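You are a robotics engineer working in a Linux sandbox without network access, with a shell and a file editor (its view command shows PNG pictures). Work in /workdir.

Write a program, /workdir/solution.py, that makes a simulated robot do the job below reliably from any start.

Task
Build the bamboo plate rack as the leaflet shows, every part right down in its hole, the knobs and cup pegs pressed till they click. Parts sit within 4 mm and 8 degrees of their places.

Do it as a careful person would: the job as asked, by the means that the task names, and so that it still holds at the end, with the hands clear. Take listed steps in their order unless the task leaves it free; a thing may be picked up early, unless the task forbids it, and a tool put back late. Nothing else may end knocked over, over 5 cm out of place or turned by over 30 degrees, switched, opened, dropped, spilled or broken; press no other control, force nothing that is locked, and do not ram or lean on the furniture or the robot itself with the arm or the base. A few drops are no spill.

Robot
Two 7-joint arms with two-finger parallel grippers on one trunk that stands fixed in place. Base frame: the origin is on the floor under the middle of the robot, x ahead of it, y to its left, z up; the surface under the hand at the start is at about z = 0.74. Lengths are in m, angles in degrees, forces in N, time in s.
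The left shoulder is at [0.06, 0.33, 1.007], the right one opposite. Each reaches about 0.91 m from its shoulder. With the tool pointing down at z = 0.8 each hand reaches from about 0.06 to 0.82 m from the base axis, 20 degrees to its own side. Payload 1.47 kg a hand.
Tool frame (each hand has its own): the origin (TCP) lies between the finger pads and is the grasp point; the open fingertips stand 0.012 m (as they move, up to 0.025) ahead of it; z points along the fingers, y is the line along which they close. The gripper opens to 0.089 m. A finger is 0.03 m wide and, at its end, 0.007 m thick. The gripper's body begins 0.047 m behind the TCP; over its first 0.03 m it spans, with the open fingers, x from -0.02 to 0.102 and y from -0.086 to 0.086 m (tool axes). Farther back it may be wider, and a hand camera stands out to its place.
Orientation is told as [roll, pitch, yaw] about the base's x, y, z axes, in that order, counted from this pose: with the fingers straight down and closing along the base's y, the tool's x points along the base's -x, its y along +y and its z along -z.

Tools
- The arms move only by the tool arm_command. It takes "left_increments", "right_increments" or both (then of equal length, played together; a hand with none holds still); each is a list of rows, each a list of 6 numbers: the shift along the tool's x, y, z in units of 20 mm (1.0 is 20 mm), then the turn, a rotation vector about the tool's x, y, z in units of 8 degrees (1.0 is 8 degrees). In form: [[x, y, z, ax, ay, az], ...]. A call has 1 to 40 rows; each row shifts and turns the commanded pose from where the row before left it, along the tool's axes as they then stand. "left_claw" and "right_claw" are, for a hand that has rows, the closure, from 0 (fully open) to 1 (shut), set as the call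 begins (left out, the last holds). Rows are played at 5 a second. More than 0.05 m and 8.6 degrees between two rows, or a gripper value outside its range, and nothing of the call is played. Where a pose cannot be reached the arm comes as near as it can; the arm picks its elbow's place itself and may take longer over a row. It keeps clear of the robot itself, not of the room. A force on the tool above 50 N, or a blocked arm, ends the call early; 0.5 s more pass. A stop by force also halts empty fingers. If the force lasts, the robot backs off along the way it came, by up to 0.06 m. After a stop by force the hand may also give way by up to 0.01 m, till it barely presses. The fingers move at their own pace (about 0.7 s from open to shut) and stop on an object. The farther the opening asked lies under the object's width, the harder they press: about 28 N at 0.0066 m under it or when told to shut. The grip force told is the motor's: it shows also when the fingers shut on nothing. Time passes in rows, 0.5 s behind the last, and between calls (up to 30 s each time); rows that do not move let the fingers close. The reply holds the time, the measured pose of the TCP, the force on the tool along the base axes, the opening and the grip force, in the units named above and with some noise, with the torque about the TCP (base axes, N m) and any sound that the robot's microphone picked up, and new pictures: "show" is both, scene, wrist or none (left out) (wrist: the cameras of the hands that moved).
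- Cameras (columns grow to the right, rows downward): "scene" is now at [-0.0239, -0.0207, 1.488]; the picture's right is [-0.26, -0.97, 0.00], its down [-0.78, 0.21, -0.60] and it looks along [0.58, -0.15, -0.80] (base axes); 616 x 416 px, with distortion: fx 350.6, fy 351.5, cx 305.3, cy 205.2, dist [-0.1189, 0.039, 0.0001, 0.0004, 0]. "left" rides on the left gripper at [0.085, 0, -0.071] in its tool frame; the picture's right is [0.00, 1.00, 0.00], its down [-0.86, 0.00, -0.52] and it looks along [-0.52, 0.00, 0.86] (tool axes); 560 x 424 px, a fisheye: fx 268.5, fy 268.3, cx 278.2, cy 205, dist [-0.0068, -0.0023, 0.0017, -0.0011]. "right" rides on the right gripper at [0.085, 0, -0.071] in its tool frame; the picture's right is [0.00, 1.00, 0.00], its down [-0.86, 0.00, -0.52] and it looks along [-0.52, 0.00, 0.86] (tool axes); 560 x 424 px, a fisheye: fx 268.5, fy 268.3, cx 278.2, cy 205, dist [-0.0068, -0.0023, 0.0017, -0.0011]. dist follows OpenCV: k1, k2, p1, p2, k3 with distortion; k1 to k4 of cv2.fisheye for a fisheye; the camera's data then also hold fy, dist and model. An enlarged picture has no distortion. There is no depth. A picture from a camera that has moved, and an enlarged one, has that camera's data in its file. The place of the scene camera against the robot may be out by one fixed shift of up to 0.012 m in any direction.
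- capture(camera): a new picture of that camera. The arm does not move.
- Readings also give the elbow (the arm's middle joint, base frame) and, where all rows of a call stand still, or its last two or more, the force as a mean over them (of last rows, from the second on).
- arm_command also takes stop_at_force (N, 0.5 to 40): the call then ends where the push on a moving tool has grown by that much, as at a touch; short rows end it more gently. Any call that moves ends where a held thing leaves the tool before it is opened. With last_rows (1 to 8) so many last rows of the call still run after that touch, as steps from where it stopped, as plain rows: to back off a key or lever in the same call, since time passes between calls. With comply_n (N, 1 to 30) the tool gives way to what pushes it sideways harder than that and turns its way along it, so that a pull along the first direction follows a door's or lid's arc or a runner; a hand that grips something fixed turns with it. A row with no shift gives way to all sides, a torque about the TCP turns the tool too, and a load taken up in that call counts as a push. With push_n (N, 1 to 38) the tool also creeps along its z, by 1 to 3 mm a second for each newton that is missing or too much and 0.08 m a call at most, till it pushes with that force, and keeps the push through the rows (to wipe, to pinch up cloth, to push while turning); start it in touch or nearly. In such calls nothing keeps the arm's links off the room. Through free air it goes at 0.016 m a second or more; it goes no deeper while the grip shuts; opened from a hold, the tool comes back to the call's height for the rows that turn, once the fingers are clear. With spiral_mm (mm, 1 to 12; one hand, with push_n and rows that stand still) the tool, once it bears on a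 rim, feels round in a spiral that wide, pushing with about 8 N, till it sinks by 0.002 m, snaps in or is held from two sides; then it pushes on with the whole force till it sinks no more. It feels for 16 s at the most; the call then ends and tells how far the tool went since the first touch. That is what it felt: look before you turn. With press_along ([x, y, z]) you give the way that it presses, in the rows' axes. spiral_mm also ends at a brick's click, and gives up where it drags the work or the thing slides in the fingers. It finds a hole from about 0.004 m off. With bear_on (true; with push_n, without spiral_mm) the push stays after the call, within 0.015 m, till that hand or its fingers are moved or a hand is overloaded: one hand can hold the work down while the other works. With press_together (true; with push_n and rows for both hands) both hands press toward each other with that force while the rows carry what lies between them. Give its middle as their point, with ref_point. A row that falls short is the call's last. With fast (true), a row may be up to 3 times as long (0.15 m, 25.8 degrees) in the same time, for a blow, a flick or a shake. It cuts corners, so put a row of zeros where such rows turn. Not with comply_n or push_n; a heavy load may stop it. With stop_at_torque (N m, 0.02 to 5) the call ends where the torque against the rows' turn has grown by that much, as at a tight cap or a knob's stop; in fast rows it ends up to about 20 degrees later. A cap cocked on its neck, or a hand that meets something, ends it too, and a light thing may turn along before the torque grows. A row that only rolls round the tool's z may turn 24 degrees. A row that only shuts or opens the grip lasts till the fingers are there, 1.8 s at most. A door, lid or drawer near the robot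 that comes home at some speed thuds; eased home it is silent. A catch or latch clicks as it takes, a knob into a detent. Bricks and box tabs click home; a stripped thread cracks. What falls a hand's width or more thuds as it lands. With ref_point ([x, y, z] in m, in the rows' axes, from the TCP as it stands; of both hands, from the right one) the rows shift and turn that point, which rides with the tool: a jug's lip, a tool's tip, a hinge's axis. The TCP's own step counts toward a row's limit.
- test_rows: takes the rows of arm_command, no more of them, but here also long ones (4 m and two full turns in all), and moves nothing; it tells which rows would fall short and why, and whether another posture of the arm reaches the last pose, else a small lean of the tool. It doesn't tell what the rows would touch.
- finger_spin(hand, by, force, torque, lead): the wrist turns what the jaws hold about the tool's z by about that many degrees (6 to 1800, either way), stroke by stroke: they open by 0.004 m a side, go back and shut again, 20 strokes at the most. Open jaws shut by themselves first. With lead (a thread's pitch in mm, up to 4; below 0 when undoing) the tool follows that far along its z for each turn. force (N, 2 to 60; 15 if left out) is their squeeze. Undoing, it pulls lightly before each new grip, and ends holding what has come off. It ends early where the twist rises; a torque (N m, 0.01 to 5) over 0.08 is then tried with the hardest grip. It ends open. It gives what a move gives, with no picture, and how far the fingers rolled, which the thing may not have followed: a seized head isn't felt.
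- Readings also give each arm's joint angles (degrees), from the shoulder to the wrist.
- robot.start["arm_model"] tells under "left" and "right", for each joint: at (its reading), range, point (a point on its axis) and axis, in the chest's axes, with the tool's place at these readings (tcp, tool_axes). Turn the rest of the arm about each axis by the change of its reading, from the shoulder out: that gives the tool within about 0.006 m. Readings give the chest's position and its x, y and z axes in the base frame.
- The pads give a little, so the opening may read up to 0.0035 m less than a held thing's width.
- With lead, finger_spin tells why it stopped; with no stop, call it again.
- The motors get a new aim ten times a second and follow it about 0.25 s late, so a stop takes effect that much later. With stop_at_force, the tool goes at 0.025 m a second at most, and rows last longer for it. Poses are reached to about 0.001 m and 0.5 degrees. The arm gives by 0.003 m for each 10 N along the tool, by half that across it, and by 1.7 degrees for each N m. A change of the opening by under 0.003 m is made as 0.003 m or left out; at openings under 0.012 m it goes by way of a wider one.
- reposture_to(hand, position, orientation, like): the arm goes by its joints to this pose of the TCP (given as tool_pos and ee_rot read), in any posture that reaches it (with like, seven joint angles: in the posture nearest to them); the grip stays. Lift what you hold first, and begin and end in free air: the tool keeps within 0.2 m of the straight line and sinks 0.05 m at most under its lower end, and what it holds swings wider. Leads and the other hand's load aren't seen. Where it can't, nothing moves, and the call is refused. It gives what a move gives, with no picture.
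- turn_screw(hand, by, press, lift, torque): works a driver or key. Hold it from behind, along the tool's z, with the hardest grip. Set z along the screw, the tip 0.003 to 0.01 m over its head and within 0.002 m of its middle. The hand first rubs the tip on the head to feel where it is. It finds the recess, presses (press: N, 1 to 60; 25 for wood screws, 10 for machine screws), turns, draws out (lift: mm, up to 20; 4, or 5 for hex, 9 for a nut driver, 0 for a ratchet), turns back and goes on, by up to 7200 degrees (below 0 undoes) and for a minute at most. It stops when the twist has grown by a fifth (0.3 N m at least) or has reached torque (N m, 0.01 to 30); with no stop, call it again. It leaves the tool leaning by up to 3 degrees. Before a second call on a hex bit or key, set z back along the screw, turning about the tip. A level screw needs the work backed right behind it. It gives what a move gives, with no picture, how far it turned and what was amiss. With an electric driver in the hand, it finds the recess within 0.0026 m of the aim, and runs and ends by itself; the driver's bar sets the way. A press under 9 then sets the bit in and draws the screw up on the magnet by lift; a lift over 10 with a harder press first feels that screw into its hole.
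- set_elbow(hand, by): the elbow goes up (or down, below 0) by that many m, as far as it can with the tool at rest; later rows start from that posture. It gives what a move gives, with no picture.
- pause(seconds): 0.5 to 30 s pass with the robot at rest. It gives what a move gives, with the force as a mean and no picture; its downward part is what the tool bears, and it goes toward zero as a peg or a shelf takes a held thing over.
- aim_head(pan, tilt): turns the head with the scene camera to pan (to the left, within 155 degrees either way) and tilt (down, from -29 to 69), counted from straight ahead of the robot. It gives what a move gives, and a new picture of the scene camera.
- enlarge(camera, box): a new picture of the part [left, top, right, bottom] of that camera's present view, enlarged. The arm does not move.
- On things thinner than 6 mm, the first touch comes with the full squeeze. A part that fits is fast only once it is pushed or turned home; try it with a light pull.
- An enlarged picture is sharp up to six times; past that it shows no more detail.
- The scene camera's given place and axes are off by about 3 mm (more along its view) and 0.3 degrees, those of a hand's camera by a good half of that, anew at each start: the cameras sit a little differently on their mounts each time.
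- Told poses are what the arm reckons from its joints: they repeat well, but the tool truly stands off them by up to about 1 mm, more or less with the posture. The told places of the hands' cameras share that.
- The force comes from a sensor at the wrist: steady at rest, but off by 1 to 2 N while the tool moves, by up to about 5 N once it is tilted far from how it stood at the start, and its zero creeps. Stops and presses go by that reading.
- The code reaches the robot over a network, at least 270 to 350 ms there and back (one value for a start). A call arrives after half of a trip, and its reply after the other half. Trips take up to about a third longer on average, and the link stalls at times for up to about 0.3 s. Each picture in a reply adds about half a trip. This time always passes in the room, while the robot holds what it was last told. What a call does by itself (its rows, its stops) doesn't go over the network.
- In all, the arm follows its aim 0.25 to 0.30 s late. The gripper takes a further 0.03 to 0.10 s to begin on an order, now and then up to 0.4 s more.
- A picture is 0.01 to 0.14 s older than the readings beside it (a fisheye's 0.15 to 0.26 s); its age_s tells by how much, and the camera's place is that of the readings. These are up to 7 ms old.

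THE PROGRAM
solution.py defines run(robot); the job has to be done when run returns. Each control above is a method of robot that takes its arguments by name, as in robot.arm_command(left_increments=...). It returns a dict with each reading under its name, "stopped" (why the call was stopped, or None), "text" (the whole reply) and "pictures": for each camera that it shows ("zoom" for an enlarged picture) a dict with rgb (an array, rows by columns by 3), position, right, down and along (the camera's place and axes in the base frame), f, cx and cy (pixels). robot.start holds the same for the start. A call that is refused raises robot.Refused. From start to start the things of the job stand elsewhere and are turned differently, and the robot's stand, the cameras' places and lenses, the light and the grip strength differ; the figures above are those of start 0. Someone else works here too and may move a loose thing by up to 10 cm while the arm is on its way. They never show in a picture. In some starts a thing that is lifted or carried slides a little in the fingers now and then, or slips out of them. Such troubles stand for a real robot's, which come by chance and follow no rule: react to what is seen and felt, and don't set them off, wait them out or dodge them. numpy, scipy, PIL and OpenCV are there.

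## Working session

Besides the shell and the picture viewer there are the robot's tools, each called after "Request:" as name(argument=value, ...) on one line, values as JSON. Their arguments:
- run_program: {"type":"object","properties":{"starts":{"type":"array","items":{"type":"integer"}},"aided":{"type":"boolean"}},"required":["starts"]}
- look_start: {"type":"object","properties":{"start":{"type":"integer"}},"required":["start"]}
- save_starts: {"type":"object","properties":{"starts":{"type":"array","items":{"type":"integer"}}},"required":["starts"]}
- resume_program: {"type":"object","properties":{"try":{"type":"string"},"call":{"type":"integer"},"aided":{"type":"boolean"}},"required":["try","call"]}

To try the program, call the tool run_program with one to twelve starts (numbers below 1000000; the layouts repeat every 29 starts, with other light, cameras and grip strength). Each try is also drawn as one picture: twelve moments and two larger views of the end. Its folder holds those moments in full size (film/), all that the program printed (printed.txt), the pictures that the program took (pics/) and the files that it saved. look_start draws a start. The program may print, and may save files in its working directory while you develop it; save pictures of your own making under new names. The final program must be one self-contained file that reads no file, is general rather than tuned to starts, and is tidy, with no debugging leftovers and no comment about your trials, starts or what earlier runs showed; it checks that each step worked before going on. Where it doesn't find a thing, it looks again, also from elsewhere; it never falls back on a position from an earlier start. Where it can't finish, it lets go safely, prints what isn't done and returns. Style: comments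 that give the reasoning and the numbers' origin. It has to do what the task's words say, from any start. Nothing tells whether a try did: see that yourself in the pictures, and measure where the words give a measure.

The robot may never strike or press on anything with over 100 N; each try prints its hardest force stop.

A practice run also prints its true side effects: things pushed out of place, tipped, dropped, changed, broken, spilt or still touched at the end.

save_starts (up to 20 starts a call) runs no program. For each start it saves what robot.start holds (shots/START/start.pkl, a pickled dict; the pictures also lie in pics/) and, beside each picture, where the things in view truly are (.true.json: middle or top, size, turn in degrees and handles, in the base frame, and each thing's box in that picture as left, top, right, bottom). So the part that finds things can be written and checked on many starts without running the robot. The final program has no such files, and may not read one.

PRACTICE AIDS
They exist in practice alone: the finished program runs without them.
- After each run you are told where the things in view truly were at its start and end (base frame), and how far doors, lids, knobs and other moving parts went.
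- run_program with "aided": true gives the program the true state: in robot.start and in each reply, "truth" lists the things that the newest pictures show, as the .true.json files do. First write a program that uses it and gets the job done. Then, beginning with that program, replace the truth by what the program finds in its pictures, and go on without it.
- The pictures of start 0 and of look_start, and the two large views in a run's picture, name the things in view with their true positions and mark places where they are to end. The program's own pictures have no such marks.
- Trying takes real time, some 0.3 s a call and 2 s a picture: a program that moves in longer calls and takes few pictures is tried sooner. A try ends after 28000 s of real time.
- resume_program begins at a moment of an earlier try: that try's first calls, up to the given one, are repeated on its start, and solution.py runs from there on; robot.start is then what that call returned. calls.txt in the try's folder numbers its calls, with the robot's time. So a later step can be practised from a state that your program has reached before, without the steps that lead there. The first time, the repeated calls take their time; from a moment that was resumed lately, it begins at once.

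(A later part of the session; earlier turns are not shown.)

```bash
cd /workdir && cat src/b_vision.py
```

```text
# ----------------------------------------------------------------------------
# Seeing
# ----------------------------------------------------------------------------

class View:
    """One picture and the pose of its camera (axes: right, down, along)."""

    def __init__(self, picture, correction=None):
        self.picture = picture
        self.told = np.eye(4)
        self.told[:3] = np.array([picture[k] for k in ("right", "down", "along", "position")]).T
        self.camera = self.told if correction is None else self.told @ correction
        self.rgb = np.asarray(picture["rgb"], np.float32)
        self.cache = {}

    def project(self, points, camera=None):
        """Pixel (column, row) of points in the base frame."""
        return to_pixels(self.picture, apply(inv(self.camera if camera is None else camera), points))

    def inside(self, pixels, border=3):
        rows, columns = self.rgb.shape[:2]
        return ((pixels > border) & (pixels < [columns - 1 - border, rows - 1 - border])).all(axis=-1)

    def shows(self, pixels):
        """Whether the room is seen there: in a hand's camera the gripper fills the picture's
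        lower part, and the corners beyond 63 degrees are black."""
        if self.picture.get("model") != "fisheye":
            return self.inside(pixels, 0)
        u, v = pixels[..., 0] - self.picture["cx"], pixels[..., 1] - self.picture["cy"]
        fingers = (v > 35) & (np.abs(u) > 85) & (np.abs(u) < 100 + v)
        return self.inside(pixels, 0) & (np.hypot(u, v) < 285) & (v < 160) & ~fingers

    def pixel_size(self, point):
        """What one pixel spans at that point, in m."""
        return abs(apply(inv(self.camera), point)[2]) / self.picture["f"]

    def smooth(self, sigma):
        sigma = round(sigma * 2) / 2
        if sigma not in self.cache:
            self.cache[sigma] = cv2.GaussianBlur(self.rgb, (0, 0), sigma)
        return self.cache[sigma]

    def colours(self):
        """Maps from 0 to 1 of how much each pixel looks like each material.

        Light and colour cast vary, so colours are judged against the green bench.
        """
        if "colours" not in self.cache:
            red, green, blue = np.log(self.smooth(0.5) + 8).transpose(2, 0, 1)
            greenness = np.where(green > np.log(45), 2 * green - red - blue - 2 * np.abs(red - blue), -9)
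            bench = greenness >= np.percentile(greenness, 92)
            warm = red - blue - np.median((red - blue)[bench])
            bright = green - np.median(green[bench])
            reddish = red - green - np.median((red - green)[bench])

            def ramp(value, low, high):
                return np.clip((value - low) / (high - low), 0, 1).astype(np.float32)

            self.cache["colours"] = {
                "wood": ramp(warm, 0.15, 0.55) * ramp(bright, -1.0, -0.6),
                "knob": ramp(reddish, 0.2, 0.45) * ramp(bright, -0.35, -0.7),
                "pot": ramp(warm, -0.15, -0.45),
                "paper": ramp(reddish, 0.08, 0.18) * ramp(warm, 0.55, 0.35) * ramp(bright, -0.6, -0.3),
                "clutter": np.maximum(ramp(reddish, 0.08, 0.2), ramp(warm, -0.15, -0.3))}
        return self.cache["colours"]


def to_pixels(lens, p):
    """OpenCV's pinhole, radial or fisheye projection of points in the camera's axes."""
    if lens.get("model") == "fisheye":
        off = np.hypot(p[..., 0], p[..., 1])
        angle = np.arctan2(off, p[..., 2])
        bent = angle * np.polyval([*lens["dist"][::-1], 1], angle ** 2)
        flat = p[..., :2] * (bent / np.maximum(off, 1e-9))[..., None]
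    else:
        flat = p[..., :2] / np.maximum(p[..., 2:], 1e-3)
        if "dist" in lens:
            r2 = np.minimum((flat ** 2).sum(axis=-1, keepdims=True), 3)
            flat = flat * (1 + lens["dist"][0] * r2 + lens["dist"][1] * r2 ** 2)
    return flat * [lens["f"], lens.get("fy", lens["f"])] + [lens["cx"], lens["cy"]]


def sample(image, pixels):
    """The image at an array of pixels of shape (rows, columns, 2); 0 outside."""
    return cv2.remap(image, pixels.astype(np.float32), None, cv2.INTER_LINEAR)


def search(views, groups, region, yaws, count=1):
    """Coarse search for a level pose at which each of the groups (colour, points, weight)
    shows its colour, or doesn't if its weight is below 0.

    The points' z is their true height. Returns up to `count` (score, pose), the best
    first; a score of 1 is a perfect match.
    """
    cell = 2 * MM
    points = np.vstack([g for _, g, _ in groups])
    weights = np.concatenate([np.full(len(g), w / len(g), np.float32) for _, g, w in groups])
    keys = [(colour, round(z / (2 * cell)) * 2 * cell) for colour, g, _ in groups for z in g[:, 2]]
    pad = int(np.hypot(points[:, 0], points[:, 1]).max() / cell) + 2
    (x0, x1), (y0, y1) = region
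    nx, ny = int((x1 - x0) / cell) + 1, int((y1 - y0) / cell) + 1
    X, Y = np.meshgrid(x0 + cell * np.arange(-pad, nx + pad), y0 + cell * np.arange(-pad, ny + pad), indexing="ij")
    layers = {}                           # the pictures laid onto each level, averaged
    for colour, z in set(keys):
        pixels = [v.project(np.stack([X, Y, np.full_like(X, z)], axis=-1)) for v in views]
        seen = [v.shows(p) for v, p in zip(views, pixels)]
        total = sum(sample(v.colours()[colour], p) * s for v, p, s in zip(views, pixels, seen))
        layers[colour, z] = (total / np.maximum(sum(seen), 1)).astype(np.float32)
    best, best_yaw = np.full((nx, ny), -9, np.float32), np.zeros((nx, ny))
    for yaw in yaws:
        cells = np.round(apply(pose(yaw=yaw), points)[:, :2] / cell).astype(int) + pad
        score = np.zeros((nx, ny), np.float32)
        for (i, j), key, weight in zip(cells, keys, weights):
            score += weight * layers[key][i:i + nx, j:j + ny]
        best_yaw[score > best] = yaw
        best = np.maximum(best, score)
    best = cv2.GaussianBlur(best, (0, 0), 0.7)
    found = []
    for _ in range(count):
        i, j = np.unravel_index(best.argmax(), best.shape)
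        found.append((float(best[i, j]), pose(x0 + i * cell, y0 + j * cell, TABLE, best_yaw[i, j])))
        best[max(i - 10, 0):i + 11, max(j - 10, 0):j + 11] = -9
    return found


def edge_strength(look, outer, inner, level):
    """How strongly the step from colour `inner` to `outer`, as a share of the colour `level`
    round there, speaks for the thing's edge."""
    step = (outer - inner) / (level + 25)
    light, cool = (step[..., 0] + step[..., 1]) / 2, step[..., 2] - step[..., 0]
    if look == "hole":                    # the face round a hole is lighter than its wall
        return np.maximum(light, 0)
    if look == "knob":                    # knobs are darker and redder than all but the fingers
        return np.maximum(step[..., 1], 0) + 0.5 * np.maximum(cool, 0)
    if look == "pot":
        return np.maximum(-cool, 0) + 0.5 * np.abs(light)
    return np.maximum(cool, 0) + 0.5 * np.abs(light)


class Fit:
    """Fits a shape's outline to the edges in some views.

    The pose may change from `guess` along and about the axes of the pose `axes`, by about
    `sigma` (three shifts, three turns). `scan` {index: half range} names those of the six
    that are first tried out in a grid. `hidden(eye, points)` tells what can't be seen.
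    Results: `pose`; `support`, the share of the outline that has an edge under it; `spread`,
    the standard deviations of the six; `matches`, the edge points for the camera calibration.
    """

    def __init__(self, views, shape, guess, sigma, scan=None, axes=None, hidden=None):
        self.views, self.shape, self.guess, self.hidden = views, shape, guess, hidden
        self.axes = pose(*guess[:3, 3]) if axes is None else axes
        self.sigma = np.maximum(np.array(sigma, float), 1e-6)
        self.change = np.zeros(6)
        self.support, self.spread, self.swell, self.matches = 0.0, self.sigma, 0.0, []
        if scan:
            self.scan(scan)
        for reach in (1.6 * MM, 1.0 * MM, 0.6 * MM, 0.6 * MM):
            self.refine(reach)
        self.pose = self.posed(self.change)

    def posed(self, change):
        return self.axes @ twist(change) @ inv(self.axes) @ self.guess

    def outline(self, view):
        """The outline as it now lies in a view: points, pixels, normals in the picture, and
        how far the pixels move for a change of each of the six."""
        T, eye = self.posed(self.change), view.camera[:3, 3]
        points, normals, tangents = self.shape.outline(apply(inv(T), eye))
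        pixels = view.project(apply(T, points))
        keep = view.inside(pixels, 6)
        if self.hidden is not None:
            keep &= ~self.hidden(eye, apply(T, points))
        _, first = np.unique(np.round(pixels[keep] / 3), axis=0, return_index=True)
        points, normals, tangents, pixels = (a[keep][first] for a in (points, normals, tangents, pixels))
        along = unit(view.project(apply(T, points + 1e-4 * tangents)) - pixels)
        across = along[:, ::-1] * [1, -1]
        outward = view.project(apply(T, points + 1e-4 * normals)) - pixels
        across *= np.sign((across * outward).sum(axis=1, keepdims=True))
        motion = np.stack([view.project(apply(self.posed(self.change + d), points)) - pixels
                           for d in 1e-4 * np.eye(6)], axis=-1) / 1e-4
        return points, pixels, across, motion

    def scan(self, ranges):
        outlines = [(v, self.outline(v)) for v in self.views]
        outlines = [(v, o) for v, o in outlines if len(o[0])]
        if not outlines:
            return
        # Steps that move the outline by about 0.8 mm, over a picture blurred to match.
        blur = max(1.0, 0.5 * MM / outlines[0][0].pixel_size(self.guess[:3, 3]))
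        motion = np.vstack([o[3] for _, o in outlines])
        pace = np.sqrt((motion ** 2).sum(axis=1).mean(axis=0)) + 1e-9
        counts = {k: min(int(np.ceil(r * pace[k] / (1.6 * blur))), 20) for k, r in ranges.items()}
        grid = np.meshgrid(*[np.linspace(-ranges[k], ranges[k], 2 * counts[k] + 1) if k in ranges else [0.0]
                             for k in range(6)])
        trials = np.stack([g.ravel() for g in grid], axis=1)
        score = np.zeros(len(trials))
        for view, (_, pixels, across, motion) in outlines:
            some = slice(None, None, max(1, len(pixels) // 150))
            image, step = view.smooth(blur), blur * across[some]
            for k in range(0, len(trials), 4000):
                at = pixels[some] + np.einsum("pij,tj->tpi", motion[some], trials[k:k + 4000])
                outer, inner = sample(image, at + step), sample(image, at - step)
                strength = edge_strength(self.shape.look, outer, inner, (outer + inner) / 2)
                strength *= view.inside(at, 2 * blur)
                score[k:k + 4000] += (strength / (strength + 0.08)).mean(axis=1)
        self.change = trials[score.argmax()]

    def refine(self, reach):
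        rows, offsets, weights, edges = [], [], [], []
        for view in self.views:
            points, pixels, across, motion = self.outline(view)
            if not len(points):
                continue
            size = view.pixel_size(apply(self.posed(self.change), points.mean(axis=0)))
            width = max(reach / size, 2.0)
            steps = np.arange(-np.ceil(width) - 1.5, np.ceil(width) + 1.6, 0.5)
            colours = sample(view.smooth(1.0), pixels[:, None] + steps[:, None] * across[:, None])
            strength = edge_strength(self.shape.look, colours[:, 4:], colours[:, :-4], colours.mean(axis=1)[:, None])
            steps = steps[2:-2]
            # Of the peaks along each normal take the best, preferring near ones.
            peak = (strength[:, 1:-1] >= strength[:, :-2]) & (strength[:, 1:-1] > strength[:, 2:])
            merit = peak * strength[:, 1:-1] / (strength[:, 1:-1] + 0.1) * np.exp(-0.5 * (steps[1:-1] / width) ** 2)
            k, n = merit.argmax(axis=1) + 1, np.arange(len(points))
            a, b, c = strength[n, k - 1], strength[n, k], strength[n, k + 1]
            offset = steps[k] + 0.25 * (a - c) / np.minimum(a - 2 * b + c, -1e-9)
            found = (merit.max(axis=1) > 0) & (b > 0.03)
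            offset *= found
            # An edge is good to about 0.1 mm (round parts have facets), or a third of a pixel.
            # A seventh unknown swells the whole outline, for blur and for errors in the sizes.
            noise = max(0.1 * MM / size, 0.3)
            rows.append(np.c_[np.einsum("pi,pij->pj", across, motion), np.full(len(points), 1 / size)] / noise)
            offsets.append(offset / noise)
            weights.append(found * b / (b + 0.1))
            edges.append((view, points, pixels + offset[:, None] * across, across))
        if not rows:
            return
        rows, offsets, weights = np.vstack(rows), np.concatenate(offsets), np.concatenate(weights)
        stiffness, step = np.r_[self.sigma, 0.2 * MM] ** -2, np.zeros(7)
        for width in np.array([1.4, 1.0, 0.7, 0.5, 0.35]) * reach / (0.1 * MM):
            # Neighbouring points err alike, so four of them count as one.
            w = weights / 4 / (1 + ((offsets - rows @ step) / width) ** 2) ** 2
            normal = rows.T @ (rows * w[:, None]) + np.diag(stiffness)
            step = np.linalg.solve(normal, rows.T @ (w * offsets) - np.r_[self.change, 0] * stiffness)
        self.change, self.swell = self.change + step[:6], step[6]
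        self.spread = np.sqrt(np.diag(np.linalg.inv(normal)))[:6]
        close = (weights > 0) & (np.abs(offsets - rows @ step) < 3)
        self.support = float(close.mean())
        parts = np.split(close, np.cumsum([len(e[1]) for e in edges])[:-1])
        self.matches = [(e[0], *(a[good] for a in e[1:])) for e, good in zip(edges, parts)]


def frame_holes(posts=(0, 1), hoops=range(7)):
    """The frame's holes for those posts and hoops."""
    holes = [(*POST_SEATS[k], 0, 9.5 * MM) for k in posts]
    return holes + [(HOOP_SEATS[k][0] + s * HOOP.half, HOOP_SEATS[k][1], 0, 4.5 * MM) for k in hoops for s in (-1, 1)]


def find_frame(views, region):
    """Its three bars are wood; the gaps between them, its holes and its surroundings are not."""
    def line(x, y0, y1):
        return span([x * MM, y0 * MM, FRAME_TOP], [x * MM, y1 * MM, FRAME_TOP], 18 * MM)

    bars = np.vstack([line(x, -160, 164) for x in (-78, -62, 2, 18, 62, 82)])
    gaps = np.vstack([line(x, -75, 125) for x in (-48, -20, 29, 40)])
    ends = np.array([[x * MM, y * MM, FRAME_TOP] for x in (-70, 10, 72) for y in (-182, 182)])
    holes = np.array(frame_holes())[:, :3] + [0, 0, FRAME_TOP]
    groups = [("wood", bars, 1)] + [("wood", g, -1 / 3) for g in (gaps, ends, holes)]
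    score, T = search(views, groups, region, span(-45 * DEG, 45 * DEG, 1.5 * DEG))[0]
    return score, moved(T, z=FRAME_TOP - TABLE)


def find_rail(views, region):
    top = TABLE + RAIL.height
    face = np.vstack([span([x * MM, -0.16, top], [x * MM, 0.16, top], 20 * MM) for x in (-9, 9)])
    flanks = np.vstack([span([x * MM, -0.16, top], [x * MM, 0.16, top], 20 * MM) for x in (-24, 24)])
    ends = np.array([[0, y, top] for y in (-0.177, 0.177)])
    holes = np.array(RAIL.post_holes + RAIL.peg_holes)[:, :3] + [0, 0, TABLE]
    groups = [("wood", face, 1)] + [("wood", g, -1 / 3) for g in (flanks, ends, holes)]
    return search(views, groups, region, span(-90 * DEG, 90 * DEG, 1.5 * DEG))[0]


def find_stand(views, items, region):
    """Finds a stand by the parts [(shape, spot), ...] that are in it."""
    inside, outside = [], []
    for shape, spot in items:
        axis = apply(moved(spot, z=TABLE), shape.balls[::3, :3])
        axis = axis[axis[:, 2] > TABLE + STAND_TOP + 5 * MM]
        inside.append(axis)
        gap = shape.balls[:, 3].max() + 7 * MM
        outside += [axis[::2] + d for d in ([gap, 0, 0], [-gap, 0, 0], [0, gap, 0], [0, -gap, 0])]
    groups = [("wood", np.vstack(inside), 1), ("wood", np.vstack(outside), -1)]
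    return search(views, groups, region, span(-40 * DEG, 40 * DEG, 2 * DEG))[0]


def find_knobs(views, region, count):
    """Dark red spots of a knob's size with bare bench round them."""
    z = TABLE + KNOB.height / 2
    inside = np.vstack([ring(0, 0, z, r * MM, n) for r, n in ((3, 4), (8, 10))])
    outside = ring(0, 0, z, 20 * MM, 16)
    return search(views, [("knob", inside, 1), ("knob", outside, -0.5), ("clutter", outside, -0.5)], region, [0], count)


def find_pot(views, region):
    """Goes by the upper half: the glossy lower half mirrors the bench."""
    top = TABLE + POT.height
    inside = np.vstack([ring(0, 0, z, 21 * MM, 12) for z in (top, top - 25 * MM)])
    return search(views, [("pot", inside, 1), ("pot", ring(0, 0, top, 31 * MM, 24), -1)], region, [0])[0]


def find_leaflet(views, region):
    """The sheet's lowest strip is white, with green bench before it and beside it."""
    def line(x, z, y0, y1):
        return span([x + z * np.tan(LEAFLET_LEAN), y0, TABLE + z], [x + z * np.tan(LEAFLET_LEAN), y1, TABLE + z], 0.02)

    sheet = np.vstack([line(0, z, -0.2, 0.2) for z in (5 * MM, 12 * MM)])
    ends = np.vstack([line(0, z, y, y + 0.015) for z in (10 * MM, 25 * MM) for y in (-0.23, 0.215)])
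    groups = [("paper", sheet, 1), ("paper", line(-6 * MM, 0, -0.2, 0.2), -1), ("paper", ends, -0.5)]
    return search(views, groups, region, span(-6 * DEG, 6 * DEG, 1.5 * DEG))[0]
```

```bash
cd /workdir && cat src/c_hand.py
```

```text
# ----------------------------------------------------------------------------
# The hands
# ----------------------------------------------------------------------------

WIDE_OPEN = 88.7 * MM
STILL = [0.0] * 6


def tool(x=0.0, y=0.0, z=0.0, yaw=0.0, tilt=0.0, roll=0.0):
    """A tool pose. With all angles 0 the fingers point down and the camera is on the
    robot's side of them; tilt points the fingers away from the camera."""
    return pose(x, y, z, yaw, -tilt, roll) @ np.diag([-1.0, 1, -1, 1])


def fingertip(opening):
    """How far the fingertips stand ahead of the TCP: they swing on links, from 12 mm when
    wide open to 24.5 mm when nearly shut."""
    return 24.5 * MM - 12.5 * MM * ((opening - 8 * MM) / (WIDE_OPEN - 8 * MM)) ** 2


def hand_boxes(opening):
    """The hand as boxes (low and high corner) in the tool frame, measured in side views."""
    half, tip = opening / 2 / MM, fingertip(opening) / MM
    finger = [((-16, half, tip - 14), (16, half + 8, tip)),
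              ((-16, half, tip - 44), (16, half + 14, tip - 14)),
              ((-14, half, -42), (14, half + 32, -18)),                 # knuckle
              ((-14, 0, -80), (14, min(half + 52, 90), -38))]           # links
    mirrored = [((a[0], -b[1], a[2]), (b[0], -a[1], b[2])) for a, b in finger]
    body = [((-24, -53, -65), (31, 53, -47)), ((-38, -53, -160), (38, 53, -65)),
            ((72, -15, -103), (112, 15, -66)),                          # camera
            ((-58, -15, -135), (90, 15, -85)),                          # its strut, and a block behind
            ((-60, -60, -300), (60, 60, -160))]                         # wrist
    return np.array(finger + mirrored + body) * MM


def box_gaps(boxes, points):
    """Distance of each point from the nearest box."""
    outside = np.maximum(np.maximum(boxes[:, 0] - points[:, None], points[:, None] - boxes[:, 1]), 0)
    return np.sqrt((outside ** 2).sum(axis=2).min(axis=1))


def clearance(T, opening, balls, load=None):
    """The least gap, up to 30 mm, between the balls and a hand at T with the balls `load` in it."""
    local = apply(inv(T), balls[:, :3])
    near = (np.abs(local - [0.02, 0, -0.13]) < [0.13, 0.13, 0.2]).all(axis=1)
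    gap = np.min(box_gaps(hand_boxes(opening), local[near]) - balls[near, 3], initial=30 * MM)
    if load is not None:
        near = ((local > load[:, :3].min(axis=0) - 0.07) & (local < load[:, :3].max(axis=0) + 0.07)).all(axis=1)
        apart = np.linalg.norm(local[near, None] - load[:, :3], axis=2) - balls[near, 3:] - load[:, 3]
        gap = np.min(apart, initial=gap)
    return gap


def lowest(T, opening):
    """Height of the lowest corner of a hand at T."""
    return T[2, 3] + (hand_boxes(opening) * T[2, :3]).min(axis=1).sum(axis=1).min()


class Arm:
    """The arm's joints, from the model that the robot gives.

    Left to itself the arm lets its elbow wander with every long turn of the hand, till a joint
    meets its stop. So long ways go by the joints, between postures with the elbow straight up.
    """

    def __init__(self, model, chest):
        self.at, self.range = np.array(model["at"]) * DEG, np.array(model["range"]) * DEG
        self.points, self.axes = np.array(model["point"]) + chest, unit(np.array(model["axis"]))
        self.crosses = np.array([np.cross(np.eye(3), axis) for axis in self.axes])
        self.tool = np.eye(4)
        self.tool[:3] = np.array([*model["tool_axes"], np.add(model["tcp"], chest)]).T
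        self.shoulder = self.points[0]

    def forward(self, joints):
        """The tool's pose, and a point on each joint's axis and that axis."""
        T, points, axes = np.eye(4), [], []
        for point, axis, cross, angle in zip(self.points, self.axes, self.crosses, joints - self.at):
            points.append(apply(T, point))
            axes.append(T[:3, :3] @ axis)
            link = np.eye(4)
            link[:3, :3] += np.sin(angle) * cross + (1 - np.cos(angle)) * cross @ cross
            link[:3, 3] = point - link[:3, :3] @ point
            T = T @ link
        return T @ self.tool, np.array(points), np.array(axes)

    def posture(self, T, near=None):
        """Joint angles for the pose T, or None. The third joint, which swings the elbow aside,
        stays at 0 or as it is in `near`."""
        if near is None:
            near = np.array([0, 0, 0, 100, 0, 80, 0]) * DEG
            offset = T[:3, 3] - 0.25 * T[:3, 2] - self.shoulder
            near[0] = np.arctan2(offset[1], offset[0]) * self.axes[0, 2]
            start, _, axes = self.forward(near)
            near[6] = yaw_of(T @ inv(start)) * axes[6, 2]
        joints, free = near.copy(), np.arange(7) != 2
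        for _ in range(15):
            now, points, axes = self.forward(joints)
            error = np.r_[T[:3, 3] - now[:3, 3], untwist(T @ inv(now))[3:]]
            if np.abs(error).max() < 0.3 * MM:
                joints[6] = (joints[6] + np.pi) % (2 * np.pi) - np.pi
                return joints if self.slack(joints) > 0 and self.stretch(joints) < 0.644 else None
            jacobian = np.c_[np.cross(axes, now[:3, 3] - points), axes].T[:, free]
            step = np.linalg.solve(jacobian.T @ jacobian + 1e-5 * np.eye(6), jacobian.T @ error)
            joints[free] += step / max(np.abs(step).max() / 0.5, 1)
        return None

    def slack(self, joints):
        """The least angle that a joint has left to its stop."""
        return np.minimum(joints - self.range[:, 0], self.range[:, 1] - joints).min()

    def stretch(self, joints):
        """From shoulder to wrist; with the arm straight it is 0.65 m."""
        return np.linalg.norm(self.forward(joints)[1][5] - self.shoulder)

    def sweep(self, start, goal):
        """Tool poses, about 15 mm apart, as the joints go evenly from one posture to another."""
        count = int(np.abs((goal - start) * [0.7, 0.7, 0.4, 0.5, 0.3, 0.3, 0.11]).sum() / (20 * MM)) + 2
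        return [self.forward(joints)[0] for joints in np.linspace(start, goal, count)]


class Hand:
    """One arm with its gripper and camera.

    The robot takes steps from the pose it was last told, so that pose is tracked in `aim`.
    """

    def __init__(self, robot, side):
        self.robot, self.side, self.reply = robot, side, robot.start
        self.sign = 1 if side == "left" else -1
        self.arm = Arm(robot.start["arm_model"][side], robot.start["chest position"])
        self.aim = self.now
        self.lens = {k: v for k, v in robot.start["pictures"][side].items() if k != "rgb"}
        self.mount = inv(self.now) @ View(robot.start["pictures"][side]).told
        self.correction = np.eye(4)       # of the camera's told pose; see Job.calibrate
        self.claw = 0.0
        self.load = None                  # the part that is held ...
        self.held = None                  # ... and its pose in the tool frame

    @property
    def now(self):
        roll, pitch, yaw = np.array(self.reply[self.side + "_ee_rot"]) * DEG
        return tool(*self.reply[self.side + "_tool_pos"], yaw, -pitch, roll)

    @property
    def joints(self):
        return np.array(self.reply[self.side + "_joint angles"]) * DEG

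    @property
    def opening(self):
        return self.reply[self.side + "_width"]

    def rows(self, goals, step):
        """The robot's rows (units of 20 mm and 8 degrees) straight from `aim` through the goals."""
        poses = [self.aim]
        for goal in goals:
            start = poses[-1]
            way = untwist(inv(start) @ goal)
            count = max(np.linalg.norm(way[:3]) / step, np.linalg.norm(way[3:]) / (5 * DEG), 1e-3)
            poses += [start @ twist(share * way) for share in span(0, 1, 1 / count)[1:]]
        return [(untwist(inv(a) @ b) / np.repeat([20 * MM, 8 * DEG], 3)).tolist() for a, b in zip(poses, poses[1:])]

    def play(self, rows, **options):
        options.update({self.side + "_increments": rows, self.side + "_claw": self.claw})
        self.reply = self.robot.arm_command(**options)
        if "out of reach" in self.reply["text"]:
            self.aim = self.now
            raise Trouble(f"the {self.side} arm can't reach its goal")
        return self.reply["stopped"]

    def arrive(self, goal):
        """Checks the end of a move through free air. The arm lands within about 0.5 mm, but for
        some seconds after a hard press it stands up to 6 mm aside."""
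        miss = untwist(inv(goal) @ self.now)
        self.aim = goal
        if self.reply["stopped"] or np.linalg.norm(miss[:3]) > 12 * MM or np.linalg.norm(miss[3:]) > 4 * DEG:
            self.aim = self.now
            raise Trouble(f"the {self.side} hand fell short of its goal ({self.reply['stopped']})")

    def move(self, *goals, step=30 * MM, settle=0):
        """Straight through free air. Two rows to settle bring the arm to rest for a picture."""
        rows = self.rows(goals, step) + [STILL] * settle
        any(self.play(rows[k:k + 40]) for k in range(0, len(rows), 40))
        self.arrive(goals[-1])

    def swing(self, goal, joints):
        """To goal by the joints."""
        angles = Rotation.from_matrix((goal @ inv(tool()))[:3, :3]).as_euler("xyz", degrees=True)
        try:
            self.reply = self.robot.reposture_to(hand=self.side, position=goal[:3, 3].tolist(),
                                                 orientation=angles.tolist(), like=(joints / DEG).tolist())
        except self.robot.Refused as refusal:
            raise Trouble(f"the {self.side} arm can't swing to its goal ({refusal})") from None
        self.arrive(goal)

    def feel(self, goal, force, step=2 * MM):
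        """Straight toward goal till the push has grown by `force`; tells whether it did.

        The arm stops 0.25 s late and gives 0.3 mm a newton: at 2 mm a row that adds 8 N.
        """
        start, rows = self.aim, self.rows([goal], step)
        touched = any(self.play(rows[k:k + 40], stop_at_force=force) for k in range(0, len(rows), 40))
        self.aim = goal
        if touched:                       # the aim then stays on the line, level with the tool
            along = unit(goal[:3, 3] - start[:3, 3])
            self.aim = moved(goal, *along * ((self.now[:3, 3] - goal[:3, 3]) @ along))
        return touched

    def set_opening(self, opening):
        """Takes effect with the next move."""
        self.claw = float(np.clip(1 - opening / WIDE_OPEN, 0, 1))

    def grip(self, opening):
        self.set_opening(opening)
        self.play([STILL] * 3)

    def look(self):
        return View(self.robot.capture(camera=self.side)["pictures"][self.side], self.correction)

    def zoom(self, points):
        """An enlarged picture that takes in the points, as far as the camera sees them."""
        pixels = to_pixels(self.lens, apply(inv(self.now @ self.mount @ self.correction), points))
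        size = np.array([560, 424])
        low, high = np.clip(pixels.min(axis=0), 0, size), np.clip(pixels.max(axis=0), 0, size)
        half = int(np.clip((high - low).max() / 2 + 8, 45, 150))
        u, v = np.clip((low + high) / 2, half, size - half).astype(int).tolist()
        reply = self.robot.enlarge(camera=self.side, box=[u - half, v - half, u + half, v + half])
        return View(reply["pictures"]["zoom"], self.correction)


class Trouble(Exception):
    """A step went wrong in a way that calls for a fresh look."""
```

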